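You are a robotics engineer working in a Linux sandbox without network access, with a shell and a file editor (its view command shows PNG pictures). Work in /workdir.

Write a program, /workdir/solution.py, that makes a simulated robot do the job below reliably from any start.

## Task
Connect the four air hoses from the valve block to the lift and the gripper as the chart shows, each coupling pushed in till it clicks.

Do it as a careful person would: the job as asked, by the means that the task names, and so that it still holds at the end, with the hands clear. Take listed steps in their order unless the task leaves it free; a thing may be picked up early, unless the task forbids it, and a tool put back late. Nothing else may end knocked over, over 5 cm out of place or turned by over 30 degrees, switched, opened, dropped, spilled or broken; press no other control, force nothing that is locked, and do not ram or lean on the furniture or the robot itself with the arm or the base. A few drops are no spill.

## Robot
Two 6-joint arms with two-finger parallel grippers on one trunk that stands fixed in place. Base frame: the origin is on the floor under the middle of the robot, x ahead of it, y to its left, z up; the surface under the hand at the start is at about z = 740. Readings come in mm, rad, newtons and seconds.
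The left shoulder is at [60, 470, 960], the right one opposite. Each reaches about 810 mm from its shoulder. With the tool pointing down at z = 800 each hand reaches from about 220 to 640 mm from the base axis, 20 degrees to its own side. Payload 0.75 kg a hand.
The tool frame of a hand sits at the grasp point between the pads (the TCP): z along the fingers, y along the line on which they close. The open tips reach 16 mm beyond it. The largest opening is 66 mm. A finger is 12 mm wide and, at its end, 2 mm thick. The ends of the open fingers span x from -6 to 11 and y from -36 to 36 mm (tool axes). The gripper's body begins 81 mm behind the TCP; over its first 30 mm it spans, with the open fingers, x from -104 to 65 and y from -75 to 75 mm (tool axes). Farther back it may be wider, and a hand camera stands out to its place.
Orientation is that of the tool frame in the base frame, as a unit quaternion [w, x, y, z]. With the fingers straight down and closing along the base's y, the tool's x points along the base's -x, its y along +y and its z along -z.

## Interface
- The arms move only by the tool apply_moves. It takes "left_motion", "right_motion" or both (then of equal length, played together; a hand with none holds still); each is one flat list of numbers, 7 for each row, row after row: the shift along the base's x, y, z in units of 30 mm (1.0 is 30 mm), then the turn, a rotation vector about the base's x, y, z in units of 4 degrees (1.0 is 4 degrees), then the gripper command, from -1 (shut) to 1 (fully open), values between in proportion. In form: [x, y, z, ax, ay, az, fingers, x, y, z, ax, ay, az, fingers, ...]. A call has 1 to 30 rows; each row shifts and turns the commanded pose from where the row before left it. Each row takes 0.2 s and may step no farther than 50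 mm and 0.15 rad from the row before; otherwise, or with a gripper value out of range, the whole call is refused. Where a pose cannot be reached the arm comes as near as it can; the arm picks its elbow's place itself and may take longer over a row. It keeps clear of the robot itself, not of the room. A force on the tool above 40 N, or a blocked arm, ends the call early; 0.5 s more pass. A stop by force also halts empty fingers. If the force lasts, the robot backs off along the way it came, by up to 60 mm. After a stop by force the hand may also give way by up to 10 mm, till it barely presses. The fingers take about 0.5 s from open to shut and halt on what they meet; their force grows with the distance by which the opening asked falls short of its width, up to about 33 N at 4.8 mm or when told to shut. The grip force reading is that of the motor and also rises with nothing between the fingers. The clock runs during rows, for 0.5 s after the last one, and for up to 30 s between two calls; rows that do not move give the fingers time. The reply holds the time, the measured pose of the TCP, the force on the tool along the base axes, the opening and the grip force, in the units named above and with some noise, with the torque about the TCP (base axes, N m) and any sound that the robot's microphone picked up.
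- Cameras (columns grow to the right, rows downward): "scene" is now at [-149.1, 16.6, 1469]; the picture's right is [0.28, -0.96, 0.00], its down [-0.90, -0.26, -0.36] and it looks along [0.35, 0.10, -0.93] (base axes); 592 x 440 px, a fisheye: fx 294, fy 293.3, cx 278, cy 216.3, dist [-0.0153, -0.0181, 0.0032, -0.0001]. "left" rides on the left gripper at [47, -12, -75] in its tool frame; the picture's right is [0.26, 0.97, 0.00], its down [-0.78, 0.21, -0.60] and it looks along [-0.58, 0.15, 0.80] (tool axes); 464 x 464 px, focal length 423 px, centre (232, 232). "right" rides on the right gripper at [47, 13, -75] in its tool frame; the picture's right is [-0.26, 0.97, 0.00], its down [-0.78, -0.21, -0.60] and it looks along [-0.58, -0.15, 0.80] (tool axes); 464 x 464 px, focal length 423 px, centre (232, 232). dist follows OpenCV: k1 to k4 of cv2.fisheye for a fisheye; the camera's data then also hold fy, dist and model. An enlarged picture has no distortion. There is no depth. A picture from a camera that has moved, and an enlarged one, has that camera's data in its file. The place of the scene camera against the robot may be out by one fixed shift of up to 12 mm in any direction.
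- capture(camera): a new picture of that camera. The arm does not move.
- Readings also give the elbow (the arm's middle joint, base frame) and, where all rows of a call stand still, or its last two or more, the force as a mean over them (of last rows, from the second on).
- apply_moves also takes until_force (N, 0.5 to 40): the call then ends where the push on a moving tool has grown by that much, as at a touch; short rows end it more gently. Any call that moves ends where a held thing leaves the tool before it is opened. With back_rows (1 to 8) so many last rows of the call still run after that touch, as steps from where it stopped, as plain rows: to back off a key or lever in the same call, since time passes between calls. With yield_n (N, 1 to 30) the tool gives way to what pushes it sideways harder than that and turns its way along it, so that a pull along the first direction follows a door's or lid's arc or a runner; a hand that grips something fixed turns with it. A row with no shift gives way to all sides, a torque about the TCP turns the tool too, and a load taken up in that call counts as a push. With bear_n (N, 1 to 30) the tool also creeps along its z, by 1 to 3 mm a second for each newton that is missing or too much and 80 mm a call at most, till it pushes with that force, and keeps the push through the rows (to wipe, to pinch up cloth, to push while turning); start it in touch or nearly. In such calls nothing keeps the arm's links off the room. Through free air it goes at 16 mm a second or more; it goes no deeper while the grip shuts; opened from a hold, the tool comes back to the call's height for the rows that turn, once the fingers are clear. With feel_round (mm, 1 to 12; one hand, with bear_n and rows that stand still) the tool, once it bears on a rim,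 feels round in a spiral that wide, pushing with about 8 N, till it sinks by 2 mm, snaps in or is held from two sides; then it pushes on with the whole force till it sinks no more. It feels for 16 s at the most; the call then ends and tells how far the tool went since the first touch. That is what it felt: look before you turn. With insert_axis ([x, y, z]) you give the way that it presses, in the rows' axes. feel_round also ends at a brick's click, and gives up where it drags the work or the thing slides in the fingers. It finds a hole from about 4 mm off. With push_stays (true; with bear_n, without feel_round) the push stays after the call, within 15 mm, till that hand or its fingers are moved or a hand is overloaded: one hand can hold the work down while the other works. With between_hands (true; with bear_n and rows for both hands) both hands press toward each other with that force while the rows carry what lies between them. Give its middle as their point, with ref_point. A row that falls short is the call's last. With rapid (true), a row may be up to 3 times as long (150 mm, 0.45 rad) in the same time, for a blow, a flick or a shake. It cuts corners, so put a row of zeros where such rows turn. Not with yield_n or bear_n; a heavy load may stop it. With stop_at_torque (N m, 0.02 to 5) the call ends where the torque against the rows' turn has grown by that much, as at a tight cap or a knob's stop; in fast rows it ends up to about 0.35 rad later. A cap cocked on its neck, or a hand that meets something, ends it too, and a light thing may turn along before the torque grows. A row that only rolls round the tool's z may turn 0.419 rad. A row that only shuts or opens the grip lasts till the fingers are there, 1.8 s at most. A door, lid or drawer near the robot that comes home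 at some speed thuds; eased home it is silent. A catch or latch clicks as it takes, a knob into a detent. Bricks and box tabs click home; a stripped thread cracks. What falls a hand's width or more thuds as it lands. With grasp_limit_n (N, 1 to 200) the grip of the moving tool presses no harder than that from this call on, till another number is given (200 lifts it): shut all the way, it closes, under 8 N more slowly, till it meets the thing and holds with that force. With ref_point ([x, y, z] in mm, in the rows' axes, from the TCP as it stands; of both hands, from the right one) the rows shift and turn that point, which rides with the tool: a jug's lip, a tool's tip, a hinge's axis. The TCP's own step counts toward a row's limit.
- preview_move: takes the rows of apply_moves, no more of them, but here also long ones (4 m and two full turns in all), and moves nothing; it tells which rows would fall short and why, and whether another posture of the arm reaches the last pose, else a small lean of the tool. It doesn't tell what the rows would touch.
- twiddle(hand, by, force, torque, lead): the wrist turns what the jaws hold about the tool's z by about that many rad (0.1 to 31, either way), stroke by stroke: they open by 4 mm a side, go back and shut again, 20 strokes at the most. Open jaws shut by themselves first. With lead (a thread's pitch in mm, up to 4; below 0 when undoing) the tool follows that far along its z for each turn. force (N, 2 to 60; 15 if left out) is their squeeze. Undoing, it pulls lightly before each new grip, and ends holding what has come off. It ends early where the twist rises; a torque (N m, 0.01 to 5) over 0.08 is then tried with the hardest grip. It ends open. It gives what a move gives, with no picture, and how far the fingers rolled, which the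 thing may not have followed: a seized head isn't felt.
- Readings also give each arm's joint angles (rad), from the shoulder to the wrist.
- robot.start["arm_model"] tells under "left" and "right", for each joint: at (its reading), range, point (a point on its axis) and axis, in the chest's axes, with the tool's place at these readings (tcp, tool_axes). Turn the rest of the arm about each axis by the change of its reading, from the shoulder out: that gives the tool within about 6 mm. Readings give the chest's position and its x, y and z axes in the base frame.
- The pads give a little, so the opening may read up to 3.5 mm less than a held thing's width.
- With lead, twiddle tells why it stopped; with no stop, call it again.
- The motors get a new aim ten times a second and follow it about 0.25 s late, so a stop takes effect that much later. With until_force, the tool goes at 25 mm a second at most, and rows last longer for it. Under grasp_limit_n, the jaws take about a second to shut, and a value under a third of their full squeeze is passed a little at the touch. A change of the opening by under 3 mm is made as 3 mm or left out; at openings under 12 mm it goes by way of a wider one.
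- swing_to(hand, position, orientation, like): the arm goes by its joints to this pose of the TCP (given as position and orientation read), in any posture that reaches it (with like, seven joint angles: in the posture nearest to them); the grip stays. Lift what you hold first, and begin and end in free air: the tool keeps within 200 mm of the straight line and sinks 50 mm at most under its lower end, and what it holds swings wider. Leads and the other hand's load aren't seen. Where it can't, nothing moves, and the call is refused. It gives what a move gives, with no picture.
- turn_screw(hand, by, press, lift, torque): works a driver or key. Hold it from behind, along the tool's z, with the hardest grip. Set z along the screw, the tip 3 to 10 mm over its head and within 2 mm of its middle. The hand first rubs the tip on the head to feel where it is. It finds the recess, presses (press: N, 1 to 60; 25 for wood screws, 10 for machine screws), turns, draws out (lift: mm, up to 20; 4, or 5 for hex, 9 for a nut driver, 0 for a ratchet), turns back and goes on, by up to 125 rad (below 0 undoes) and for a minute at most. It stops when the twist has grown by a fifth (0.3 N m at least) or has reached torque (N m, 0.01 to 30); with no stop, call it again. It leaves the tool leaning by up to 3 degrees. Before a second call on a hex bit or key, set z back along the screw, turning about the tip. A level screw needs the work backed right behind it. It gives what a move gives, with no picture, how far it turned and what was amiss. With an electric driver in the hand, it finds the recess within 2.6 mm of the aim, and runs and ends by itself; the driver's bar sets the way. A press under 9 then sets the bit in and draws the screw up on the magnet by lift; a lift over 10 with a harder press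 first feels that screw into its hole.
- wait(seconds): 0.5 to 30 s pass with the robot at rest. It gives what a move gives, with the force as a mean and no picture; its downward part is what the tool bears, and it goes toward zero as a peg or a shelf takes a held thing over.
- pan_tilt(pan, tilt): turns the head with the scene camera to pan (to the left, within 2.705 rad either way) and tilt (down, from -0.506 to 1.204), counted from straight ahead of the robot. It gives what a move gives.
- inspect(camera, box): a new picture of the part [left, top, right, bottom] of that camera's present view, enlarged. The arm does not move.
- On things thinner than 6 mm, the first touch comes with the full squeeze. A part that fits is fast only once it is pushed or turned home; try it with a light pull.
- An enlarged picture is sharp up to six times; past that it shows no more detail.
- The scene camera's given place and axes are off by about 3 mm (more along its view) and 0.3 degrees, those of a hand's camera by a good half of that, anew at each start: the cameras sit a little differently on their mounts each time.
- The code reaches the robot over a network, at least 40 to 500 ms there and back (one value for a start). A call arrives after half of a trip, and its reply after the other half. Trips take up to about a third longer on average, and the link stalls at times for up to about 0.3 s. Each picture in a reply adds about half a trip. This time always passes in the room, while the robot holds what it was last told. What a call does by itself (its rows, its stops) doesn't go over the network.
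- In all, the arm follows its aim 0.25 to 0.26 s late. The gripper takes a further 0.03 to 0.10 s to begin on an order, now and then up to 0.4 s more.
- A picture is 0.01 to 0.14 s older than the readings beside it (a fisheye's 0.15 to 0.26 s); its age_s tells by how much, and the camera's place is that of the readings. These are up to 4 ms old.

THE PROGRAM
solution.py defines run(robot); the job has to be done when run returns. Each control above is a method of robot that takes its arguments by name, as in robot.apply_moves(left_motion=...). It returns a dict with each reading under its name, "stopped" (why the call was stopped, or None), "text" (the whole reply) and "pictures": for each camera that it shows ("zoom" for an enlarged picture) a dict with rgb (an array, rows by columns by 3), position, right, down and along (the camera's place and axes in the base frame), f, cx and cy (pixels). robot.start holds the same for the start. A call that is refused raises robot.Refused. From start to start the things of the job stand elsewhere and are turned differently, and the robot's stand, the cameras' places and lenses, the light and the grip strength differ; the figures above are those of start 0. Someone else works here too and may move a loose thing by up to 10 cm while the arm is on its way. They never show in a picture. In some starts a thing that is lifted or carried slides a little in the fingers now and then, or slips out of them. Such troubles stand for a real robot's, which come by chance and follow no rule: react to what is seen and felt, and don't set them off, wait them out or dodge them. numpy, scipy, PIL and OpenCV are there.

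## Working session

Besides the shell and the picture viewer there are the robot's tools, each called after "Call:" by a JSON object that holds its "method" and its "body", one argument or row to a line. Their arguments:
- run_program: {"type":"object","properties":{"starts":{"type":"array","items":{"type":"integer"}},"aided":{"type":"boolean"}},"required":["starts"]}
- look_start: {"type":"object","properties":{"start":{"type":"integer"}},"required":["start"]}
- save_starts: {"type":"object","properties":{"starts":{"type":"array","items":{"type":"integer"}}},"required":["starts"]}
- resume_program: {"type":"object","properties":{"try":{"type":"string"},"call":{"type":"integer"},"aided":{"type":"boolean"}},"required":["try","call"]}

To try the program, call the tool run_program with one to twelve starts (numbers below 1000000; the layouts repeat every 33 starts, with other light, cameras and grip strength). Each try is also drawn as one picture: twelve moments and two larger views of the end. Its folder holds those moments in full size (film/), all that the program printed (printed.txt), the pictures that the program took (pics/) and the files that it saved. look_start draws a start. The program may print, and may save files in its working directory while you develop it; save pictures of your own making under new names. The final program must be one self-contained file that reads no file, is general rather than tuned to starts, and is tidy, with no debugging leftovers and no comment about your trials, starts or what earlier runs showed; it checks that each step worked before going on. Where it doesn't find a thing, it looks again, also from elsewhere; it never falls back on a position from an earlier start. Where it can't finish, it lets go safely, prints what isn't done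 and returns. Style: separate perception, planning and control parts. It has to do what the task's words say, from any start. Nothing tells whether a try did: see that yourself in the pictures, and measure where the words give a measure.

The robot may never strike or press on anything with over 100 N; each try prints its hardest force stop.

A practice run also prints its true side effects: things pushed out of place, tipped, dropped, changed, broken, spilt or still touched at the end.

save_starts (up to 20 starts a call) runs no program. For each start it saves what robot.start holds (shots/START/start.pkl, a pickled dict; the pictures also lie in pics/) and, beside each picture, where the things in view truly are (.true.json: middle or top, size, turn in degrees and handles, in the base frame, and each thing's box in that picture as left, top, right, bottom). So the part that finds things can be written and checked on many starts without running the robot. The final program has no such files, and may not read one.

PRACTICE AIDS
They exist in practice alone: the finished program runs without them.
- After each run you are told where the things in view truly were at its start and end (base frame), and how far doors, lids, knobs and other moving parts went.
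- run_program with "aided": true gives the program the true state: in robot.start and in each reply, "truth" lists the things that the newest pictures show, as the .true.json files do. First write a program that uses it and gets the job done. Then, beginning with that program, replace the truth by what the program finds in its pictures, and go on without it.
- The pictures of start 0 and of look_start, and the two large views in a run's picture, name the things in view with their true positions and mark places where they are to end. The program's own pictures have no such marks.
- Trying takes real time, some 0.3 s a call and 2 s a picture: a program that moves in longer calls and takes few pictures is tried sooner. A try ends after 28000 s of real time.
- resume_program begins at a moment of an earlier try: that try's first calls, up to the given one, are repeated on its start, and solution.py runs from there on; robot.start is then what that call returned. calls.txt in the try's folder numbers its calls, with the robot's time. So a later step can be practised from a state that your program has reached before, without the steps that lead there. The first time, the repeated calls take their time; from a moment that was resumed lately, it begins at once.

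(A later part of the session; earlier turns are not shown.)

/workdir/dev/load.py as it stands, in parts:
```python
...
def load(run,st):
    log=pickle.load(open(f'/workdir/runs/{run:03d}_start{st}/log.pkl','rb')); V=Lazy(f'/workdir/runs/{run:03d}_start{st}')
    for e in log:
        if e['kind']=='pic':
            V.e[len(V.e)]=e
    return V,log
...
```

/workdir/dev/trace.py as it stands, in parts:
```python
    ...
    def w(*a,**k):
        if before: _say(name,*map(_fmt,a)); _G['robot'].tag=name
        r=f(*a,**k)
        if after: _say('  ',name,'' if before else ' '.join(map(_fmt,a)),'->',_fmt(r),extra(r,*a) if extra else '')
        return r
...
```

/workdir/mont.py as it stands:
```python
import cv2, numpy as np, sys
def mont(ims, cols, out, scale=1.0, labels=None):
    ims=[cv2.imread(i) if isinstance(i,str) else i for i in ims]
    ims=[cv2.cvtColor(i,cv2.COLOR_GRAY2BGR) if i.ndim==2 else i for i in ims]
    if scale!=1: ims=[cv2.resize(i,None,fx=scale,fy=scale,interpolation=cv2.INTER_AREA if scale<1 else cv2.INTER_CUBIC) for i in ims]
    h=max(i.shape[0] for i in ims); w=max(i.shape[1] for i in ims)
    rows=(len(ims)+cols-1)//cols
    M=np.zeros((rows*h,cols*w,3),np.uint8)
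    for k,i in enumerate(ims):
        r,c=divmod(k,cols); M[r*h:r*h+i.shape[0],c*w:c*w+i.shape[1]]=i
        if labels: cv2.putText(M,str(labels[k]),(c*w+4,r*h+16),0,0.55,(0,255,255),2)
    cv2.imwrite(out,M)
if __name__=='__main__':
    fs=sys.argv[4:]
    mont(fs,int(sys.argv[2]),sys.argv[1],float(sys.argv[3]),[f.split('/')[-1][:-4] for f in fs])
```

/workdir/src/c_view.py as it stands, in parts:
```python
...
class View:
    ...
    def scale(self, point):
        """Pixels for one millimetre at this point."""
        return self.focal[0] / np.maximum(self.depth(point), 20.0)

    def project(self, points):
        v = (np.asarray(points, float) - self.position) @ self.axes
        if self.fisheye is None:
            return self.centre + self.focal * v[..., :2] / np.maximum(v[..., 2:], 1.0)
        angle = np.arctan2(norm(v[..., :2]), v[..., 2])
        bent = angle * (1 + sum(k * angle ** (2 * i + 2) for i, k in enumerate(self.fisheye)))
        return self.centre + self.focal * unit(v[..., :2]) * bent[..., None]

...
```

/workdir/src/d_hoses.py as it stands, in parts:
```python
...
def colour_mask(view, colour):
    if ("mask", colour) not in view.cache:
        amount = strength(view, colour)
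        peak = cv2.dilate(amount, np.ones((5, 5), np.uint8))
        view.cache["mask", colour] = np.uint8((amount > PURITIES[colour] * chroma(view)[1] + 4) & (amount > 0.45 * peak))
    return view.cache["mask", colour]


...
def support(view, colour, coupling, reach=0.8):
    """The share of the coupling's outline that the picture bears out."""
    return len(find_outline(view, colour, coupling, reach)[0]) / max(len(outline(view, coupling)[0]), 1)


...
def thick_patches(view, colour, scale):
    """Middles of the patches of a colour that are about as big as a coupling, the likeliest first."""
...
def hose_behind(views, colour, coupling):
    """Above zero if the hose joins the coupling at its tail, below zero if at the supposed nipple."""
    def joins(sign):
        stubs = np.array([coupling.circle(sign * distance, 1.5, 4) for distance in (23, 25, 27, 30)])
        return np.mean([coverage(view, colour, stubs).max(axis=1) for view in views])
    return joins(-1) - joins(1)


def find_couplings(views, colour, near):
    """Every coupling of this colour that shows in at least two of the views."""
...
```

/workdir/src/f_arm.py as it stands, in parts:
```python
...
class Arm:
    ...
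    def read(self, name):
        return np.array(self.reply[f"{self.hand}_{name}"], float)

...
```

```bash
cd /workdir; cat src/f_arm.py
```

```text
# ======================================================================================
# Control: arms
# ======================================================================================

class Arm:
    """Readings and command of one arm. Postures are true ones, that is, with the calibration applied."""

    STIFFNESS = np.array([58.0, 280.0, 240.0, 57.0, 57.0, 57.0]) * 1000     # N mm for one rad

    def __init__(self, hand, calibration, reply):
        self.hand, self.calibration, self.kinematics = hand, calibration, calibration.kinematics[hand]
        self.take_in(reply)
        self.opening = float(self.read("finger_gap"))
        self.held = None                # the coupling between the fingers, in the tool's frame
        self.firm = False               # whether it is held well enough for plugging
        self.anchor()

    def anchor(self):
        """Notes that the robot's command equals the measured pose, as it does after a stop."""
        self.command, self.commanded_pose, self.aim = self.read_joints(), self.read_pose, self.read_joints()
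        self.way, self.trim = np.zeros(6), np.zeros(6)

    def read(self, name):
        return np.array(self.reply[f"{self.hand}_{name}"], float)

    def take_in(self, reply):
        self.reply = reply
        self.read_pose = self.read("position"), Rotation.from_quat(np.roll(self.read("orientation"), -1)).as_matrix()

    def read_joints(self):
        """The joint readings, refined with the more finely read pose of the tool."""
        q = self.read("joint angles")[JOINTS]
        return q + self.kinematics.step(q, *self.read_pose, damping=150.0)

    def pose(self):
        return self.calibration.true_pose(self.hand, self.read_joints(), *self.read_pose)

    def posture(self):
        return self.read_joints() + self.calibration.offsets(self.hand)

    def goal(self):
        """The posture that the present command stands for."""
        return self.aim + self.calibration.offsets(self.hand)

    def coupling(self):
        return self.held.moved(*self.pose())

    def sag_and_slack(self, q):
        """How far gravity bends each joint, and how far friction holds it back."""
        k = self.kinematics
        elbow, wrist, tcp, _, _ = k.chain(q)
        levers = np.diff([k.shoulder, elbow, wrist, tcp], axis=0) @ direction(q[0] * k.sign[0]) / [300, 300, 200]
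        sag = np.r_[0, levers @ [15, 10.3, 5.5], levers @ [0, 10.9, 0.85], -0.039 * k.jacobian(q)[2, 3:5], 0]
        return sag / 1000, np.array([5.7, max(0.66 * abs(sag[1]), 4), 6.9, 2, 1.5, 4]) / 1000

    def command_for(self, q, way=None):
        """The command that brings the arm to posture q; `way` is the sense in which each joint gets there."""
        aim = q - self.calibration.offsets(self.hand)
        if way is None:
            way = np.where(np.abs(aim - self.aim) > 2e-4, np.sign(aim - self.aim), self.way)
        self.trim = np.where(way == self.way, self.trim, 0)
        self.aim, self.way = aim, way
        sag, slack = self.sag_and_slack(q)
        return np.clip(aim - sag + way * slack + self.trim, self.kinematics.low + 0.01, self.kinematics.high - 0.01)

    def way_toward(self, q, heading):
        """The sense in which each joint turns when the tool moves in this direction; 0 if it hardly turns."""
        position, axes = self.kinematics.pose(q)
        rates = self.kinematics.step(q, position + heading, axes)
        return np.sign(rates) * (np.abs(rates) > 2e-4)


class Driver:
    """All calls to the robot go through here."""

    def __init__(self, robot, calibration):
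        self.robot, self.clicks, self.time = robot, 0, robot.start["time_s"]
        self.arms = {hand: Arm(hand, calibration, robot.start) for hand in HANDS}

    def call(self, name, **arguments):
        try:
            reply = getattr(self.robot, name)(**arguments)
        except self.robot.Refused as refusal:
            raise Setback(f"{name} was refused: {refusal}") from refusal
        self.clicks += bool(re.search(r"heard:.*(snap|click)", reply.get("text") or ""))
        if "left_position" in reply:
            self.time = reply["time_s"]
            for arm in self.arms.values():
                arm.take_in(reply)
        return reply

    def take_over(self, hand):
        """Sets the robot's command to a known one, under which the arm stays where it is."""
        arm = self.arms[hand]
        command = arm.command_for(arm.posture(), np.zeros(6))
        position, axes = arm.kinematics.pose(command)
        self.call("swing_to", hand=hand, position=position.tolist(), like=np.insert(command, 2, 0).tolist(),
                  orientation=np.roll(Rotation.from_matrix(axes).as_quat(), 1).tolist())
        arm.command, arm.commanded_pose = command, (position, axes)

    def rows(self, hand, commands):
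        arm = self.arms[hand]
        poses = [arm.commanded_pose] + [arm.kinematics.pose(command) for command in commands]
        return np.array([[*(p1 - p0) / 30, *turn_vector(r1 @ r0.T) / (4 * DEG), np.clip(arm.opening / 33 - 1, -1, 1)]
                         for (p0, r0), (p1, r1) in zip(poses, poses[1:])])

    def send(self, commands):
        """Plays the joint commands of one or both hands, splitting steps that are too long for one row."""
        rows = np.array([self.rows(hand, joints) for hand, joints in commands.items()])
        parts = 1 + np.int32(np.maximum(norm(rows[..., :3]) / 1.5, norm(rows[..., 3:6]) / 1.9).max(axis=0))
        commands = {hand: np.vstack([np.linspace(a, b, count + 1)[1:] for a, b, count
                                     in zip([self.arms[hand].command, *joints], joints, parts)])
                    for hand, joints in commands.items()}
        for first in range(0, parts.sum(), 30):
            batch = {hand: joints[first:first + 30] for hand, joints in commands.items()}
            reply = self.call("apply_moves", **{f"{hand}_motion": self.rows(hand, joints).ravel().tolist()
                                                for hand, joints in batch.items()})
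            for hand, joints in batch.items():
                arm = self.arms[hand]
                arm.command, arm.commanded_pose = joints[-1], arm.kinematics.pose(joints[-1])
            if reply["stopped"] or "out of reach" in reply["text"]:
                for hand in batch:
                    self.arms[hand].anchor()
                raise Setback(reply["stopped"] or "a pose was out of reach")

    def follow(self, paths, speed=35.0):
        """Takes one or both arms along their paths, at up to `speed` mm a row, easing in and out."""
        def lengths(hand):
            poses = [self.arms[hand].kinematics.pose(q) for q in paths[hand]]
            return [max(norm(p1 - p0), 280 * norm(turn_vector(r1 @ r0.T)), 180 * np.abs(change).max(), 1e-3)
                    for (p0, r0), (p1, r1), change in zip(poses, poses[1:], np.diff(paths[hand], axis=0))]

        paths = {hand: np.array([self.arms[hand].goal(), *path]) for hand, path in paths.items()}
        covered = np.cumsum([0, *np.max([lengths(hand) for hand in paths], axis=0)])
        count = int(1.5 * covered[-1] / speed) + 3
        legs = math.ceil(count / 26)
        t = np.linspace(0, 1, math.ceil(count / legs) + 1)[1:]
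        for leg in range(legs):
            marks = (leg + np.r_[t * t * (3 - 2 * t), 1, 1]) / legs * covered[-1]
            self.send({hand: [self.arms[hand].command_for(np.array([np.interp(mark, covered, joint) for joint in path.T]))
                              for mark in marks] for hand, path in paths.items()})

    def settle(self, hand, q, heading, point, tolerance):
        """Brings a point of the tool to its place in posture q, each joint's slack taken up for a move on."""
        arm = self.arms[hand]
        position, axes = arm.kinematics.pose(q)
        way = np.where(arm.way_toward(q, heading) < 0, -1.0, 1.0)
        back = way * (2 * arm.sag_and_slack(q)[1] + 0.003)
        for gain in (0.9, 0.6, 0.5, 0.4, 0.4):
            command = arm.command_for(q, way)
            self.send({hand: [command - back * share for share in (1, 1, 0.6, 0.3, 0.12, 0, 0, 0)]})
            here, turned = arm.pose()
            arm.trim += gain * arm.kinematics.step(arm.posture(), position, axes)
            miss = here + turned @ point - position - axes @ point
            if norm(miss - 0.6 * heading * (heading @ miss)) < tolerance:
                return

    def creep(self, hand, q, rows):
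        """Goes on from `settle` to a posture close by."""
        arm = self.arms[hand]
        shares = np.r_[np.sin(np.linspace(0, np.pi / 2, rows + 1)[1:]), 1, 1]
        way = arm.way_toward(q, unit(arm.kinematics.pose(q)[0] - arm.kinematics.pose(arm.goal())[0]))
        self.send({hand: [arm.command_for(step, way) for step in arm.goal() + np.outer(shares, q - arm.goal())]})

    def grip(self, hand, opening):
        """Sets the fingers and returns the opening that they reach."""
        arm = self.arms[hand]
        arm.opening = opening
        self.send({hand: [arm.command] * 3})
        return float(arm.read("finger_gap"))

    def bear(self, hand, over, axes, force):
        """Pushes the held coupling down with this force (below zero: pulls), keeping its nipple over a point.

        The joints are springs, so a force is a command that lies beyond the pose. Returns the nipple's place."""
        arm = self.arms[hand]
        tip = np.r_[over[:2], arm.coupling().tip[2]]
        q = arm.posture()
        q = q + arm.kinematics.step(q, tip - axes @ arm.held.tip, axes)
        command = arm.command_for(q, np.sign(force) * arm.way_toward(q, -UP))
        command = command - force * arm.kinematics.jacobian(q, tip)[2] / arm.STIFFNESS
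        self.send({hand: [(arm.command + command) / 2] + [command] * 3})
        return arm.coupling().tip


# ======================================================================================
# Control: cameras
# ======================================================================================

class Eyes:
    """Takes pictures and hands them over as calibrated views."""

    def __init__(self, driver, calibration, start):
        self.driver, self.calibration = driver, calibration
        self.whole = {camera: View(camera, picture) for camera, picture in start["pictures"].items()}
        self.mounts = {}
        for hand, arm in driver.arms.items():
            position, axes = arm.read_pose
            self.mounts[hand] = axes.T @ (self.whole[hand].read_position - position), axes.T @ self.whole[hand].read_axes

    def view(self, camera, picture):
        view = View(camera, picture)
        if camera in HANDS:
            # A hand's picture also tells where that hand has come to rest since the last reading.
            arm, (place, mount) = self.driver.arms[camera], self.mounts[camera]
            axes = view.read_axes @ mount.T
            arm.read_pose = view.read_position - axes @ place, axes
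            view.joints = arm.read_joints()
        return self.calibration.correct(view)

    def picture(self, camera):
        return self.view(camera, self.driver.call("capture", camera=camera)["pictures"][camera])

    def turn_head(self, pan, tilt):
        self.driver.call("pan_tilt", pan=pan, tilt=tilt)
        self.driver.call("wait", seconds=0.5)
        self.whole["scene"] = self.picture("scene")

    def close_up(self, camera, point, width):
        """An enlarged picture of so many millimetres round a point."""
        whole = self.whole[camera]
        if camera in HANDS:
            arm, (place, mount) = self.driver.arms[camera], self.mounts[camera]
            position, axes = arm.read_pose
            whole.read_position, whole.read_axes, whole.joints = position + axes @ place, axes @ mount, arm.read_joints()
        self.calibration.correct(whole)
        half = min(width / 2 * whole.focal[0] / norm(point - whole.position), whole.size.min() / 2 - 1)
        middle = np.clip(whole.project(point), half + 0.5, whole.size - half - 0.5)
        reply = self.driver.call("inspect", camera=camera, box=np.r_[middle - half, middle + half].tolist())
        return self.view(camera, reply["pictures"]["zoom"])
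```

```bash
cd /workdir; cat src/g_job.py
```

```text
# ======================================================================================
# The job
# ======================================================================================

CALIBRATION_VIEWS = [(10, -15), (-30, 5), (50, 5), (10, 25), (-35, 35), (70, 25), (-70, 10), (0, -40)]
BENCH_VIEWS = [(0, -25), (40, 0), (-40, 0), (0, 10), (80, -5), (-80, -5), (0, -48)]
AIR_VIEWS = [(-25, 45), (25, 45), (0, 25), (-50, 40), (50, 40)]
PATIENCE = 600.0                    # seconds for one hose in one round
FIRM_GAP = 10.0, 13.6               # what the fingers read on a hex body, from across its flats to across its corners
IDEAL_HOLDS = [ideal_hold(tilt) for tilt in PLUG_TILTS]
# Where the nipple is aimed in one try after another, along and across the line of sight.
NUDGES = [(0, 0), (0, 0), (0, 0), (1.2, 0), (-1.2, 0), (0, 0), (0, 1), (0, -1), (2.5, 0), (-2.5, 0)]


class Job:
    """Each hose is lifted by one end, caught at the other by the second hand, and plugged in at both."""

    def __init__(self, robot):
        chest = np.round(robot.start["chest position"])
        kinematics = {hand: Kinematics(robot.start["arm_model"][hand], chest) for hand in HANDS}
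        self.calibration = Calibration(kinematics)
        self.driver = Driver(robot, self.calibration)
        self.arms = self.driver.arms
        self.eyes = Eyes(self.driver, self.calibration, robot.start)
        self.planner = Planner(kinematics, self.eyes.mounts)
        self.chart, self.wiring, self.plugged = None, {}, set()
        self.colour, self.failed_grasps = None, []

    # ---- What is known

    def socket(self, port):
        return self.calibration.blocks[port[0]].sockets()[port[1]]

    def open_sockets(self):
        return {port: self.socket(port) for port in self.wiring[self.colour] if port not in self.plugged}

    def plugged_end(self):
        """Where the present hose leaves the coupling that is plugged in already, if one is."""
        height = 2 * HEX_HALF + FERRULE_LENGTH
        return next((self.socket(port) + height * UP for port in self.wiring.get(self.colour, ()) if port in self.plugged), None)

    def holds(self):
        return {hand: arm.held for hand, arm in self.arms.items() if arm.held is not None}

    def update_room(self):
        things = [box for block in self.calibration.blocks.values() for box in block.boxes()] + [self.chart.box()]
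        bench, taken = self.calibration.bench, [self.socket(port) for port in self.plugged]
        self.planner.bench, self.planner.room = bench, Room.around(bench, things).with_couplings_in(taken)
        self.planner.airspace = self.planner.room.with_hoses_at(taken, bench)

    # ---- Moving

    def go(self, goals, speed=40.0):
        starts = {hand: arm.goal() for hand, arm in self.arms.items()}
        openings = {hand: max(arm.opening, 12) for hand, arm in self.arms.items()}
        self.driver.follow(self.planner.route(starts, goals, openings, self.holds(), self.plugged_end()), speed)
        if any(self.arms[hand].read("finger_gap") < 4 for hand in self.holds()):
            raise Setback("a coupling slipped out of the fingers")

    def posture_for(self, hand, position, axes):
        q = self.arms[hand].kinematics.solve(position, axes, 0.0)
        if q is None:
            raise Setback("a pose is out of reach")
        return q

    def park(self, hands):
        goals = {hand: self.planner.parked(hand) for hand in hands}
        goals = {hand: q for hand, q in goals.items() if np.abs(q - self.arms[hand].goal()).max() > 0.2}
        if goals:
            self.go(goals)

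    def let_go(self, hand):
        """Opens the fingers a little, draws them back and raises the hand."""
        arm = self.arms[hand]
        arm.held = None
        if arm.opening == 0:
            self.driver.grip(hand, RELEASE_OPENING)
        self.driver.follow({hand: self.planner.way_out(hand, arm.goal(), -45 * arm.pose()[1][:, 2])}, 18)

    # ---- Getting to know the bench

    def survey(self):
        """Finds the three blocks and reads the chart, with the head turned another way if need be."""
        for pan, tilt in ((0, 0.9), (0, 0.8), (0.25, 0.85), (-0.25, 0.85)):
            self.eyes.turn_head(pan, tilt)
            self.calibration.blocks, self.calibration.sightings = self.locate_blocks(), []
            blocks = self.calibration.blocks
            views = {kind: self.eyes.close_up("scene", block.origin, 260) for kind, block in blocks.items()}
            if sum(self.calibration.add(view, 0.03, 2) for view in views.values()) < len(BLOCK_SHAPES):
                continue
            for aside, width in ((0, 660), (0, 900), (200, 660), (-200, 660)):
                view = self.eyes.close_up("scene", blocks["valve"].to_world([240, aside, 80]), width)
                found = find_chart(view, self.calibration.bench)
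                self.wiring = found and read_chart(view, *found, blocks, views) or {}
                if self.wiring:
                    self.chart = found[0]
                    return self.update_room()
        raise Setback("the blocks or the chart couldn't be made out")

    def locate_blocks(self):
        blocks = {}
        for x, y, width in ((420, 0, 700), (420, 150, 500), (420, -150, 500), (600, 0, 550), (420, 0, 900)):
            blocks = find_blocks(self.eyes.close_up("scene", np.array([x, y, BENCH_Z + BLOCK_HEIGHT]), width)) | blocks
            if len(blocks) == len(BLOCK_SHAPES):
                break
        return blocks

    def calibrate(self, hand):
        """Shows the blocks' labels to a hand's camera from several sides, which tells how its joints misread."""
        blocks, shoulder = self.calibration.blocks, self.arms[hand].kinematics.shoulder
        near = min((blocks[kind].origin for kind in ("lift", "gripper")), key=lambda origin: norm(origin - shoulder))
        accepted = 0
        for share, distance in ((0.5, 300), (0.2, 340), (0.7, 340)):
            target = near + share * (blocks["valve"].origin - near)
            for q in self.planner.viewpoints(hand, target, distance, CALIBRATION_VIEWS):
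                self.go({hand: q})
                accepted += self.calibration.add(self.eyes.picture(hand), 0.2)
                if accepted == 5:
                    self.update_room()
                    return self.park([hand])
        raise Setback(f"the {hand} hand's camera doesn't see the blocks")

    # ---- Taking hold

    def look_for(self, hand, spot, distance, attitudes):
        """Views of a spot and the present hose's loose couplings there."""
        views, couplings = [], []
        for q in itertools.islice(self.planner.viewpoints(hand, spot, distance, attitudes), 4):
            self.go({hand: q})
            views.append(self.eyes.picture(hand))
            couplings = [c for c in find_couplings(views, self.colour, spot)
                         if all(norm(c.tip - self.socket(port)) > 20 for port in self.plugged)]
            if couplings or colour_mask(views[0], self.colour).sum() < 50:
                break
        return views, couplings

    def pick_up(self):
        """Takes a loose coupling of the present hose from where it lies."""
        self.park(HANDS)
        found = find_chart(self.eyes.close_up("scene", self.chart.point(0, 120), 720), self.calibration.bench)
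        self.chart = found[0] if found else self.chart
        self.update_room()
        overviews = [self.eyes.close_up("scene", np.array([400, y, self.calibration.bench]), 620) for y in (0, 360, -360)]
        prospects = self.planner.prospects(HANDS, self.open_sockets(), IDEAL_HOLDS)
        options = []
        for rank, spot in enumerate(search_spots(overviews, self.colour, self.calibration.bench, self.chart)):
            hand = "left" if spot[1] > 0 else "right"
            self.park([OTHER[hand]])
            self.arms[hand].opening = 66
            views, couplings = self.look_for(hand, spot, 240, BENCH_VIEWS)
            for coupling in couplings:
                grasp = self.planner.grasp(coupling, prospects, functools.partial(clutter, views))
                if grasp is not None:
                    failures = sum(norm(coupling.middle - place) < 15 for place in self.failed_grasps)
                    options.append((grasp.cost + 5 * failures, grasp, coupling, views))
            seen_enough = rank + len(couplings) >= len(self.open_sockets())
            if any(seen_enough or cost < min(prospects.values()) + 20 for cost, *_ in options):
                break
        if not options:
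            raise Setback("no coupling lies within reach")
        _, grasp, coupling, views = min(options, key=lambda option: option[0])
        self.park([OTHER[grasp.hand]])
        self.take(grasp, coupling, views)

    def take(self, grasp, coupling, views):
        """Closes in on a coupling, looks at it again from close by, grips it and lifts it."""
        hand, arm, approach = grasp.hand, self.arms[grasp.hand], grasp.approach(coupling)

        def short_of_it(distance):
            position, axes = grasp.pose(coupling)
            return self.posture_for(hand, position - distance * approach, axes)

        way_in = self.planner.way_out(hand, short_of_it(28), -17 * approach)[::-1]
        arm.opening = grasp.opening
        self.go({hand: way_in[0]})
        self.driver.follow({hand: way_in}, 20)
        close = self.eyes.close_up(hand, coupling.middle, 70)
        coupling = fit_coupling([view for view in views if view.camera == hand] + [close], self.colour, coupling,
                                near_to(coupling, 3.0, 0.1), (8, 5, 3, 1.5, 0.8))
        if support(close, self.colour, coupling, 1.5) < 0.5:
            raise Setback("the coupling isn't where it was")
        self.driver.settle(hand, short_of_it(16), approach, FINGERTIP, 1.5)
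        self.driver.creep(hand, short_of_it(0), 7)
        expected = coupling.seen_from(*arm.pose())
        if not FIRM_GAP[0] < self.driver.grip(hand, 0) < FIRM_GAP[1]:
            self.failed_grasps.append(coupling.middle)
            raise Setback("the fingers didn't close on the coupling's body")
        arm.held, arm.firm = expected, True
        self.driver.follow({hand: self.planner.way_out(hand, arm.goal())}, 20)

    def take_other_end(self, holder):
        """Holds the hose up so that its other end hangs free, and takes that end with the other hand."""
        arm, taker, bench = self.arms[holder], OTHER[holder], self.calibration.bench
        shown = self.planner.dangling(holder, arm.held, np.array([330, 70 * SIDE[holder], bench + 215]))
        hanging = arm.held.moved(*arm.kinematics.pose(shown)).dangling_mate()
        prospects = self.planner.prospects([taker], self.open_sockets(), [arm.held] if pluggable(arm.held) else IDEAL_HOLDS)
        if self.arms[taker].held is None:
            x, y, _ = arm.coupling().dangling_mate().middle
            self.go({holder: self.planner.dangling(holder, arm.held, np.array([max(x, 280), y, bench + 200]))}, 30)
            self.go({holder: shown}, 20)
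        else:
            heading = heading_of(hanging.middle - self.arms[taker].kinematics.shoulder)
            self.go({holder: shown, taker: self.posture_for(taker, hanging.middle + 25 * UP, tool_axes(heading, 35 * DEG))}, 25)
            self.let_go(taker)
        self.wait_for_rest(hanging.middle)
        self.arms[taker].opening = 66
        views, couplings = self.look_for(taker, hanging.middle, 200, AIR_VIEWS)
        grasps = [(self.planner.grasp(coupling, prospects), coupling) for coupling in couplings[:1]]
        if not grasps or grasps[0][0] is None:
            raise Setback("the hose's free end doesn't hang where it can be taken")
        self.take(*grasps[0], views)

    def wait_for_rest(self, place):
        """Waits until the coupling that hangs there has stopped swinging."""
        for _ in range(6):
            self.driver.call("wait", seconds=10)
            views = [self.eyes.close_up("scene", place, 160) for _ in range(3)]
            patches = [thick_patches(view, self.colour, view.scale(place))[:1] for view in views]
            if all(patches) and np.ptp(patches, axis=0).max() < 0.8 * views[0].scale(place):
                return

    def check_hold(self, hand):
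        """Measures how the coupling sits in the fingers; returns that, or None if the hold is no good."""
        arm = self.arms[hand]
        seen = fit_held(self.eyes.close_up(hand, arm.coupling().middle, 56), self.colour, arm.held, arm.pose())
        arm.held = seen or arm.held
        arm.firm = arm.firm and seen is not None and arm.read("finger_gap") > FIRM_GAP[0]
        return arm.held if arm.firm else None

    def lay_down(self, hand, prospects=None):
        arm, anchor = self.arms[hand], self.plugged_end()
        q = self.planner.laying(hand, arm.held, arm.coupling().middle if anchor is None else anchor, prospects)
        way_in = self.planner.way_out(hand, q)[::-1]
        self.go({hand: way_in[0]})
        self.driver.follow({hand: way_in}, 15)
        self.let_go(hand)

    # ---- Plugging in

    def plug(self, hand, port, heading):
        arm, other, socket = self.arms[hand], OTHER[hand], self.socket(port)

        def nipple_at(point):
            return self.posture_for(hand, *upright_pose(arm.held, heading, point))

        goals = {hand: nipple_at(socket + HOVER_HEIGHT * UP)}
        if other in self.holds():
            goals[other] = self.planner.escort(other, self.arms[other].held, socket, [goals[hand], nipple_at(socket)])
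        self.go(goals, 30)
        self.driver.follow({hand: [nipple_at(socket + height * UP) for height in (100, 70, 40, 15)]}, 18)
        mouth, proud = socket, np.inf
        for nudge in NUDGES:
            mouth, snagged = self.line_up(hand, socket, heading, mouth)
            if snagged or proud < 6:
                self.driver.follow({hand: self.planner.stir(hand, arm.held, nipple_at(mouth + 10 * UP))}, 8)
                mouth, _ = self.line_up(hand, socket, heading, mouth)
            aim = mouth + turn_z(heading) @ [*nudge, 0]
            self.driver.settle(hand, nipple_at(aim + 3 * UP), -UP, arm.held.tip, 0.8)
            self.driver.creep(hand, nipple_at(aim - 3 * UP), 3)
            deep = self.push_home(hand, aim, upright_pose(arm.held, heading, aim)[1])
            proud = protrusion(self.eyes.close_up(hand, mouth + HEX_HALF * UP, 56), self.colour, mouth) if deep else np.inf
            if proud < 1.4:
                self.plugged.add(port)
                self.update_room()
                self.let_go(hand)
                return self.park([hand])
            self.driver.follow({hand: [nipple_at(aim + 10 * UP)]}, 5)
        arm.firm = False
        raise Setback("the coupling won't go into its socket")

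    def line_up(self, hand, socket, heading, mouth):
        """Looks from just above a socket; returns its mouth, and whether a hose is in the way."""
        arm = self.arms[hand]
        self.driver.settle(hand, self.posture_for(hand, *upright_pose(arm.held, heading, mouth + 7 * UP)), -UP, arm.held.tip, 2.5)
        if self.planner.insertion(hand, self.check_hold(hand), socket, self.planner.room, heading)[1] is None:
            raise Setback("the coupling has shifted in the fingers")
        view = self.eyes.close_up(hand, mouth + 4 * UP, 30)
        seen = find_socket(view, mouth)
        return mouth if seen is None else seen, hose_at_nipple(view, arm.coupling())

    def push_home(self, hand, mouth, axes):
        """Pushes ever harder until the latch clicks, and eases off; tells whether the nipple went in deep."""
        bear, clicks = functools.partial(self.driver.bear, hand), self.driver.clicks
        rocked = [turn(2 * DEG * direction(quarter * np.pi / 2)) @ axes for quarter in range(4)]
        pushes = [(axes, force, least) for force, least in ((4, -9), (8, 1.2), (11, 3.5), (14, 6), (17, 6))]
        pushes += [(turned, force, 6) for force in (20, 23) for turned in [axes, *rocked]]
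        centre = mouth
        for turned, force, least_depth in pushes:
            tip = bear(centre, turned, force)
            if centre is mouth and mouth[2] - tip[2] > 3.5:
                centre = tip
            if self.driver.clicks > clicks or mouth[2] - tip[2] < least_depth:
                break
        if self.driver.clicks > clicks:
            # The click comes as the catch is passed, a little before the coupling is seated.
            tip = bear(tip, axes, 15)
        bear(tip, axes, 1)
        return mouth[2] - tip[2] > 6

    def inspect_plugs(self):
        """Looks over all plugged couplings and strikes off any that no longer sits in its socket."""
        self.park(HANDS)
        views = {kind: self.eyes.close_up("scene", self.calibration.blocks[kind].to_world([25, 0, 30]), 230)
                 for kind in {kind for kind, _ in self.plugged}}
        for colour, ports in self.wiring.items():
            for port in self.plugged.intersection(ports):
                if protrusion(views[port[0]], colour, self.socket(port)) > 2.5:
                    print(f"{colour} hose: a coupling has come loose")
                    self.plugged.remove(port)
        self.update_room()

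    # ---- The order of things

    def advance(self):
        """Takes the next step for the present hose, by what the hands hold and what is plugged in."""
        sockets, holders = self.open_sockets(), list(self.holds())
        if not holders:
            return self.pick_up()
        if len(holders) < len(sockets):
            return self.take_other_end(holders[0])
        plan = self.planner.pairing({hand: [self.check_hold(hand)] for hand in holders}, sockets)
        possible = [step for step in plan if step[0] < HOPELESS]
        if len(possible) < len(holders) == 2:
            at_best = self.planner.pairing({hand: IDEAL_HOLDS for hand in holders}, sockets)
            if sum(step[0] < HOPELESS for step in at_best) > len(possible):
                return self.take_other_end(OTHER[plan[-1][1]])
        if possible:
            return self.plug(*possible[-1][1:])
        return self.lay_down(holders[0], self.planner.prospects(HANDS, sockets, IDEAL_HOLDS))

    def recover(self):
        """Brings both hands back into free air; one that has lost its coupling is opened and parked."""
        for hand, arm in self.arms.items():
            with contextlib.suppress(Setback):
                self.driver.take_over(hand)
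            if arm.held is not None and arm.read("finger_gap") > 4:
                self.driver.follow({hand: self.planner.way_out(hand, arm.goal())}, 15)
            elif arm.opening < 66:
                self.let_go(hand)
        self.park(set(HANDS) - set(self.holds()))

    def connect(self, colour):
        self.colour, self.failed_grasps, troubled = colour, [], False
        deadline = self.driver.time + PATIENCE
        for _ in range(24):
            try:
                if troubled:
                    self.recover()
                    troubled = False
                if not self.open_sockets():
                    return
                if self.driver.time > deadline:
                    break
                self.advance()
            except Setback as setback:
                print(f"{colour} hose: {setback}")
                troubled = True
        self.put_away()

    def put_away(self):
        """Lays down whatever is held and takes the hands clear."""
        with contextlib.suppress(Setback):
            self.recover()
        for hand in self.holds():
            with contextlib.suppress(Setback):
                if len(self.holds()) == 1:
                    self.lay_down(hand)
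            with contextlib.suppress(Setback):
                self.let_go(hand)
                self.park([hand])

    def work(self):
        for hand in HANDS:
            self.driver.take_over(hand)
        self.park(HANDS)
        self.survey()
        for hand in HANDS:
            self.calibrate(hand)

        def urgency(colour):
            """Each outer valve port before its neighbour, whose hose droops over it; the farther side first."""
            across = BLOCK_SHAPES["valve"]["ports"][self.wiring[colour][0][1]]
            return across * self.calibration.blocks["valve"].origin[1] < 0, -abs(across)

        for _ in range(3):
            for colour in sorted(self.wiring, key=urgency):
                self.connect(colour)
            self.inspect_plugs()
            if len(self.plugged) == 2 * len(self.wiring):
                return

    def report(self):
        missing = [f"{colour} hose to {kind} port {index + 1}" for colour, ports in self.wiring.items()
                   for kind, index in ports if (kind, index) not in self.plugged]
        if not self.wiring:
            print("Not done: no hose is connected.")
        else:
            print(f"Not done: {', '.join(missing)}." if missing else "All four hoses are connected.")


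def run(robot):
    job = Job(robot)
    try:
        job.work()
    except Setback as setback:
        print(f"Stopped: {setback}")
        job.put_away()
    job.report()
```

```bash
cd /workdir; cat dev/trace.py dev/rec.py dev/load.py dev/ed.py dev/ins.py tr.sh show.py
```

```text
# ---- development only
import sys, pickle, time, traceback; sys.path.insert(0,'/workdir/dev')
from rec import Rec, Enough
_LIMITS=dict(limit=1300,wall=3000); _MAXSET=5
_run=run; _G={}
def _fmt(v):
    if isinstance(v,Coupling): return f"C{v.middle.round(1)}{v.axis.round(2)}"
    if isinstance(v,Grasp): return f"G({v.hand[0]} in{v.inward.round(2)} t{v.tilt/DEG:.0f} f{v.flip} o{v.opening} c{v.cost:.1f})"
    if isinstance(v,View): return f"V{getattr(v,'idx','')}"
    if isinstance(v,np.ndarray): return str(v.round(1)) if v.size<=3 else ''
    if isinstance(v,float): return f"{v:.2f}"
    if isinstance(v,list) and len(v)>4: return ''
    if isinstance(v,(list,tuple)): return '('+' '.join(map(_fmt,v))+')'
    if isinstance(v,dict): return '' if len(v)>4 else '{'+' '.join(f"{_fmt(k)}:{_fmt(x)}" for k,x in v.items())+'}'
    if isinstance(v,(str,int,bool,type(None),np.bool_)): return str(v)
    return ''
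def _say(*a):
    r=_G['robot']; print(f"{r.n:4d} {r.last['time_s']:6.1f} p{r.npic}",*a,file=_G['f'],flush=True)
def _trace(cls,name,before=True,after=False,extra=None):
    g=globals(); f=getattr(cls,name) if cls else g[name]
    def w(*a,**k):
        if before: _say(name,*map(_fmt,a)); _G['robot'].tag=name
        r=f(*a,**k)
        if after: _say('  ',name,'' if before else ' '.join(map(_fmt,a)),'->',_fmt(r),extra(r,*a) if extra else '')
        return r
    setattr(cls,name,w) if cls else g.__setitem__(name,w)
def _truth(job,p):
    T=[t for t in (_G['robot'].last.get('truth') or []) if t['name']==f'{job.colour} coupling' and norm(np.array(t['centre'])-p)<60]
    return ' '.join(f"T{t['centre']} {t['tilt']}" for t in T[:1])
def _bear(r,d,hand,over,axes,force):
    a=d.arms[hand]; j=_G['job']; F=a.read('mean force' if hand+'_mean force' in a.reply else 'contact_force')
    return f"d{(r-_G['mouth']).round(1)} rot{(turn_vector(a.pose()[1]@axes.T)/DEG).round(1)} F{F.round(0)} gap{a.read('finger_gap')} clk{d.clicks} "+_truth(j,r)
def _settle(r,d,hand,q,heading,point,tol):
    a=d.arms[hand]; P,Q=a.pose(); p,R=a.kinematics.pose(q)
    return f"miss{(P+Q@point-p-R@point).round(1)} trim{(a.trim*1000).round(1)} way{a.way}"
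for n in 'pick_up take take_other_end lay_down plug recover connect let_go calibrate inspect_plugs'.split(): _trace(Job,n)
_trace(Job,'look_for',False,True)
_trace(Job,'check_hold',False,True,lambda r,j,h:f"tilt{np.arctan2(j.arms[h].held.axis[2],j.arms[h].held.axis[0])/DEG:.1f} along{(FINGERTIP-j.arms[h].held.middle)@j.arms[h].held.axis:.1f} tip{j.arms[h].held.tip.round(1)}")
_trace(Job,'wait_for_rest',False,True)
_trace(Driver,'grip',False,True,lambda r,d,h,o:f"miss{(d.arms[h].pose()[0]-d.arms[h].kinematics.pose(d.arms[h].goal())[0]).round(1)}")
_trace(None,'find_socket',False,True,lambda r,v,e:'' if r is None else str((r-e).round(1)))
_trace(None,'protrusion',False,True); _trace(None,'hose_at_nipple',False,True); _trace(Planner,'stir')
_b=Driver.bear
def _bb(d,hand,over,axes,force):
    r=_b(d,hand,over,axes,force); _say('    bear',force,_bear(r,d,hand,over,axes,force)); return r
Driver.bear=_bb
_s=Driver.settle
def _ss(*a):
    n=_G['robot'].n; r=_s(*a); _say('    settle',_G['robot'].n-n,_settle(r,*a)); return r
Driver.settle=_ss
_trace(Driver,'creep',False,True,lambda r,d,h,q,n:f"miss{(d.arms[h].pose()[0]-d.arms[h].kinematics.pose(q)[0]).round(1)}")
_p=Job.push_home
def _pp(j,hand,mouth,axes):
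    _G['mouth']=mouth; r=_p(j,hand,mouth,axes); _say('  push_home',r); return r
Job.push_home=_pp
_v=Eyes.view
def _vv(e,c,p):
    v=_v(e,c,p); r=_G['robot']; v.idx=r.npic-1; j=_G['job']
    r.log[-1].update(pose=(v.position,v.axes),colour=j.colour,tool={h:a.pose() for h,a in j.arms.items()},held={h:(k.middle,k.axis,k.corner) for h,k in j.holds().items()})
    return v
Eyes.view=_vv
_i=Job.__init__
def _ii(j,robot): _G['job']=j; _i(j,robot)
Job.__init__=_ii
def _si(s,*a):
    Exception.__init__(s,*a); _say('SETBACK',*a); _G['sb']=_G.get('sb',0)+1
    if _G['sb']>_MAXSET: raise Enough()
Setback.__init__=_si
def run(robot):
    robot=_G['robot']=Rec(robot,**_LIMITS); _G['f']=open('trace.txt','w'); robot.say=_say
    try: _run(robot)
    except Enough: print('cut off by the development guard')
    except Exception: _say(traceback.format_exc()); print(traceback.format_exc()[-300:])
    finally:
        j=_G['job']; _say('END cpu',round(time.process_time()),'wall',round(time.time()-robot.t0),'plugged',len(j.plugged)); robot.save(); pickle.dump((list(j.calibration.blocks),j.calibration.pack()),open('cal.pkl','wb'))
"""Development only: records the calls of a try."""
import pickle, time, numpy as np
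np.set_printoptions(precision=2, suppress=True, linewidth=200)
class Enough(BaseException): pass
class Rec:
    def __init__(s,robot,limit=1200,wall=1800):
        s.r=robot; s.start=robot.start; s.Refused=robot.Refused; s.log=[]; s.last=robot.start; s.tag=''; s.n=0; s.npic=0
        s.limit=robot.start['time_s']+limit; s.t0=time.time(); s.wall=wall
    def __getattr__(s,name):
        def call(**kw):
            if s.last['time_s']>s.limit or time.time()-s.t0>s.wall or s.n>1200: raise Enough()
            r=getattr(s.r,name)(**kw); s.n+=1
            if name in('capture','inspect'):
                c=kw['camera']; s.npic+=1; p=r['pictures'][c if name=='capture' else 'zoom']
                s.log.append(dict(kind='pic',n=s.n,c=c,tag=s.tag,box=kw.get('box'),pic={k:v for k,v in p.items() if k!='rgb'},truth=r.get('truth'),r={k:v for k,v in s.last.items() if k not in('pictures','truth','text')}))
            else:
                if 'time_s' in r: s.last=r
                s.log.append(dict(kind=name,n=s.n,kw=kw,tag=s.tag,r={k:v for k,v in r.items() if k not in('pictures',)}))
                extra=[l for l in r['text'].split('\n') if not l.startswith(('time_s','left_','right_','chest','head','stops so far','left joints','right joints'))]
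                if extra: s.say('   !',*extra)
            return r
        return call
    def save(s): pickle.dump(s.log,open('log.pkl','wb'))
import glob,pickle,sys
sys.path.insert(0,'/workdir')
from mont import mont
exec(''.join(open(f).read() for f in sorted(glob.glob('/workdir/src/*.py'))))
np.set_printoptions(precision=2, suppress=True, linewidth=200)
S0=pickle.load(open('/workdir/shots/0/start.pkl','rb'))
kin={h:Kinematics(S0['arm_model'][h],np.array([0,0,960.])) for h in HANDS}
def load(run,st):
    log=pickle.load(open(f'/workdir/runs/{run:03d}_start{st}/log.pkl','rb')); V=Lazy(f'/workdir/runs/{run:03d}_start{st}')
    for e in log:
        if e['kind']=='pic':
            V.e[len(V.e)]=e
    return V,log
class Lazy:
    def __init__(s,d): s.d=d; s.e={}; s.c={}; s.files=sorted(glob.glob(d+'/pics/*.png'),key=lambda f:int(f.split('/')[-1].split('_')[0]))
    def __len__(s): return len(s.e)
    def __getitem__(s,i):
        if i not in s.c:
            e=s.e[i]; p=dict(e['pic'])
            if 'rgb' not in p: p['rgb']=np.ascontiguousarray(cv2.imread(s.files[i-len(s.e)])[...,::-1])
            v=View(e['c'],p); v.position,v.axes=e['pose']; v.e=e; s.c[i]=v
        return s.c[i]
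def bgr(v): return np.ascontiguousarray(v.rgb[...,::-1])
def draw(im,v,c,k=1,col=(255,0,255),o=(0,0)):
    f=lambda X:np.int32(((v.project(X)+.5-o)*k-.5)*16)
    cv2.polylines(im,[cv2.convexHull(f(c.to_world(HEX_VERTICES)))],True,col,1,cv2.LINE_AA,4)
    cv2.polylines(im,[cv2.convexHull(f(np.vstack([c.circle(HEX_HALF,NIPPLE_RADIUS,16),c.circle(HEX_HALF+NIPPLE_LENGTH,NIPPLE_RADIUS,16)])))],True,(255,255,0),1,cv2.LINE_AA,4)
    return im
def crop(v,c,size=300,mm=75,others=()):
    u=v.project(c.middle+3*c.axis); r=mm/2*v.scale(c.middle); o=u-r; k=size/2/r
    im=cv2.warpAffine(bgr(v),np.array([[k,0,(.5-o[0])*k-.5],[0,k,(.5-o[1])*k-.5]]),(size,size),flags=cv2.INTER_CUBIC); draw(im,v,c,k,o=o)
    for x in others: draw(im,v,x,k,(0,255,0),o)
    return im
def truec(t):
    h=(t['yaw']+90)*DEG; a=-turn_z(h)[:,0]
    return Coupling(np.array(t['centre'])-2.5*a,a)
def quat(q): return Rotation.from_quat(np.roll(q,-1)).as_matrix()
def commands(log):
    cmd={}
    for e in log:
        if e['kind']=='swing_to': cmd[e['kw']['hand']]=(np.array(e['kw']['position']),quat(e['kw']['orientation']))
        if e['kind']=='apply_moves':
            for h in HANDS:
                if h+'_motion' in e['kw']:
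                    Q=[]
                    for r in np.reshape(e['kw'][h+'_motion'],(-1,7)):
                        cmd[h]=(cmd[h][0]+30*r[:3],turn(r[3:6]*4*DEG)@cmd[h][1]); Q.append(kin[h].solve(*cmd[h],-9))
                    yield e,h,Q
def ed(f,*pairs):
    f='/workdir/src/'+f; s=open(f).read()
    for a,b in zip(pairs[::2],pairs[1::2]):
        if isinstance(a,tuple):
            i=s.index(a[0]); j=s.index(a[1],i); s=s[:i]+b+s[j:]
        else:
            assert s.count(a)==1,(s.count(a),a); s=s.replace(a,b)
    open(f,'w').write(s)
import re,sys,glob,numpy as np
np.set_printoptions(precision=1,suppress=True)
arr=lambda s:np.array(s.split(),float)
for f in sorted(sum((glob.glob(f'/workdir/runs/{a}*/trace.txt') for a in sys.argv[1:]),[])):
    print(f.split('/')[-2]); rows=[]
    for l in open(f):
        l=re.sub(" +"," ",l)
        if m:=re.search(r' plug (\w+) \((\w+) (\d)\) (\S+)',l): hand,port,hd=m[1],m[2][0]+m[3],float(m[4]); k=0; R=np.array([[np.cos(hd),np.sin(hd),0],[-np.sin(hd),np.cos(hd),0],[0,0,1]])
        if m:=re.search(r'check_hold.*tilt(\S+)',l): tilt=m[1]
        if m:=re.search(r'settle (\d) miss\[(.*?)\]',l): sm=arr(m[2]); sn=m[1]
        if m:=re.search(r'creep.*miss\[(.*?)\]',l): cm=arr(m[1])
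        if m:=re.search(r'bear (\S+) d\[(.*?)\].*clk\d+ ?(.*)',l): rows.append((float(m[1]),R@arr(m[2]),m[3]))
        if 'push_home' in l and rows:
            N=np.r_[[(0, 0), (0, 0), (2, 0), (-2, 0), (0, 2), (0, -2), (4, 0), (-4, 0)][k],0]; k+=1
            print(f" {hand[0]} {port} hd{hd*57.3:4.0f} t{tilt} s{sn}{(R@sm+N)} creep{R@cm+N-[0,0,5]} first{rows[0][1]+N} last{rows[-1][1]+N} Fmax{max(r[0] for r in rows):.0f} n{len(rows)} {rows[0][2]} {rows[-1][2]} {l.split()[-1]}"); rows=[]
#!/bin/bash
# tr.sh run start from to [all]
f=/workdir/runs/$1_start$2/trace.txt
if [ -z "$5" ]; then g="bear\|settle\|let_go\|wait_for\|26.00\|creep\|heard\|find_socket"; else g=XXXX; fi
awk -v a=${3:-0} -v b=${4:-99999} '$1>=a && $1<=b' $f | grep -v "$g" | sed 's/  */ /g; s/trim.*//; s/\.0\b//g; s/^ //; s/\[ /[/g' | cut -c1-170
exec(open('/workdir/dev/load.py').read())
run,st,cols,size=map(int,sys.argv[1:5]); V,log=load(run,st); sel=[i for i in eval(sys.argv[5]) if i<len(V)]
mont([cv2.resize(bgr(V[i]),(size,size),interpolation=cv2.INTER_AREA if size<464 else cv2.INTER_CUBIC) for i in sel],cols,'tmp/a.png',1,[f"{i} {V.e[i]['c']} {V.e[i]['tag']}" for i in sel]); print(len(V))
```

View /workdir/tmp/a.png

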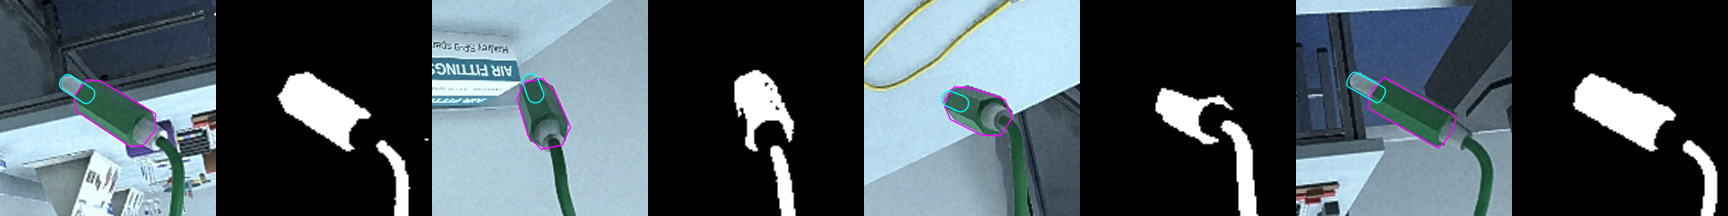

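```bash
cd /workdir; cat > tmp/t1.py <<'E'
exec(open('/workdir/dev/load.py').read())
V,log=load(21,17)
vs=[V[i] for i in (127,128,129,130)]
T=[t for t in V.e[127]['truth'] if t['name']=='green coupling']; print(T)
near=np.array(T[0]['centre'],float)
for t in T:
  near=np.array(t['centre'],float)
  if near[2]>1100: continue
  for v in vs:
    s=v.scale(near); m=colour_mask(v,'green'); 
    for mm in (m,cv2.morphologyEx(m,cv2.MORPH_CLOSE,np.ones((3,3),np.uint8))):
        d=cv2.distanceTransform(mm,cv2.DIST_L2,5)/s; u=np.int32(v.project(near)); w=d[u[1]-30:u[1]+30,u[0]-30:u[0]+30]
        print(round(s,2),w.max().round(1),[(np.sum(w>k)/s/s).round() for k in (3,3.3,3.6)],end=' | ')
    print(thick_patches(v,'green',s))
  for n in (2,3,4):
    for c in find_couplings(vs[:n],'green',near):
        print(n,c.middle,c.axis,hose_behind(vs[:n],'green',c),[round(support(v,'green',c),2) for v in vs])
E
python3 tmp/t1.py
```

```text
[{'name': 'green coupling', 'centre': [308.0, 103.0, 1264.0], 'size': [14.0, 12.0, 49.0], 'yaw': 63.0, 'tilt': 15, 'foot_top_z': [1238.0, 1290.0]}, {'name': 'green coupling', 'centre': [327.0, 95.0, 957.0], 'size': [14.0, 12.0, 49.0], 'yaw': 13.0, 'tilt': 49, 'foot_top_z': [935.0, 979.0]}]
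1.9 6.7 [np.float64(129.0), np.float64(120.0), np.float64(101.0)] | 1.9 6.7 [np.float64(129.0), np.float64(120.0), np.float64(101.0)] | [array([243.04, 199.65])]
2.05 4.6 [np.float64(24.0), np.float64(16.0), np.float64(11.0)] | 2.05 6.0 [np.float64(46.0), np.float64(37.0), np.float64(31.0)] | []
2.0 4.7 [np.float64(23.0), np.float64(14.0), np.float64(11.0)] | 2.0 4.7 [np.float64(23.0), np.float64(14.0), np.float64(11.0)] | []
1.9 6.8 [np.float64(143.0), np.float64(131.0), np.float64(110.0)] | 1.9 6.8 [np.float64(143.0), np.float64(131.0), np.float64(110.0)] | [array([224.72, 215.34])]
4 [327.66  92.99 957.82] [-0.5  -0.61  0.62] 0.086366475 [0.82, 0.43, 0.64, 0.92]
```

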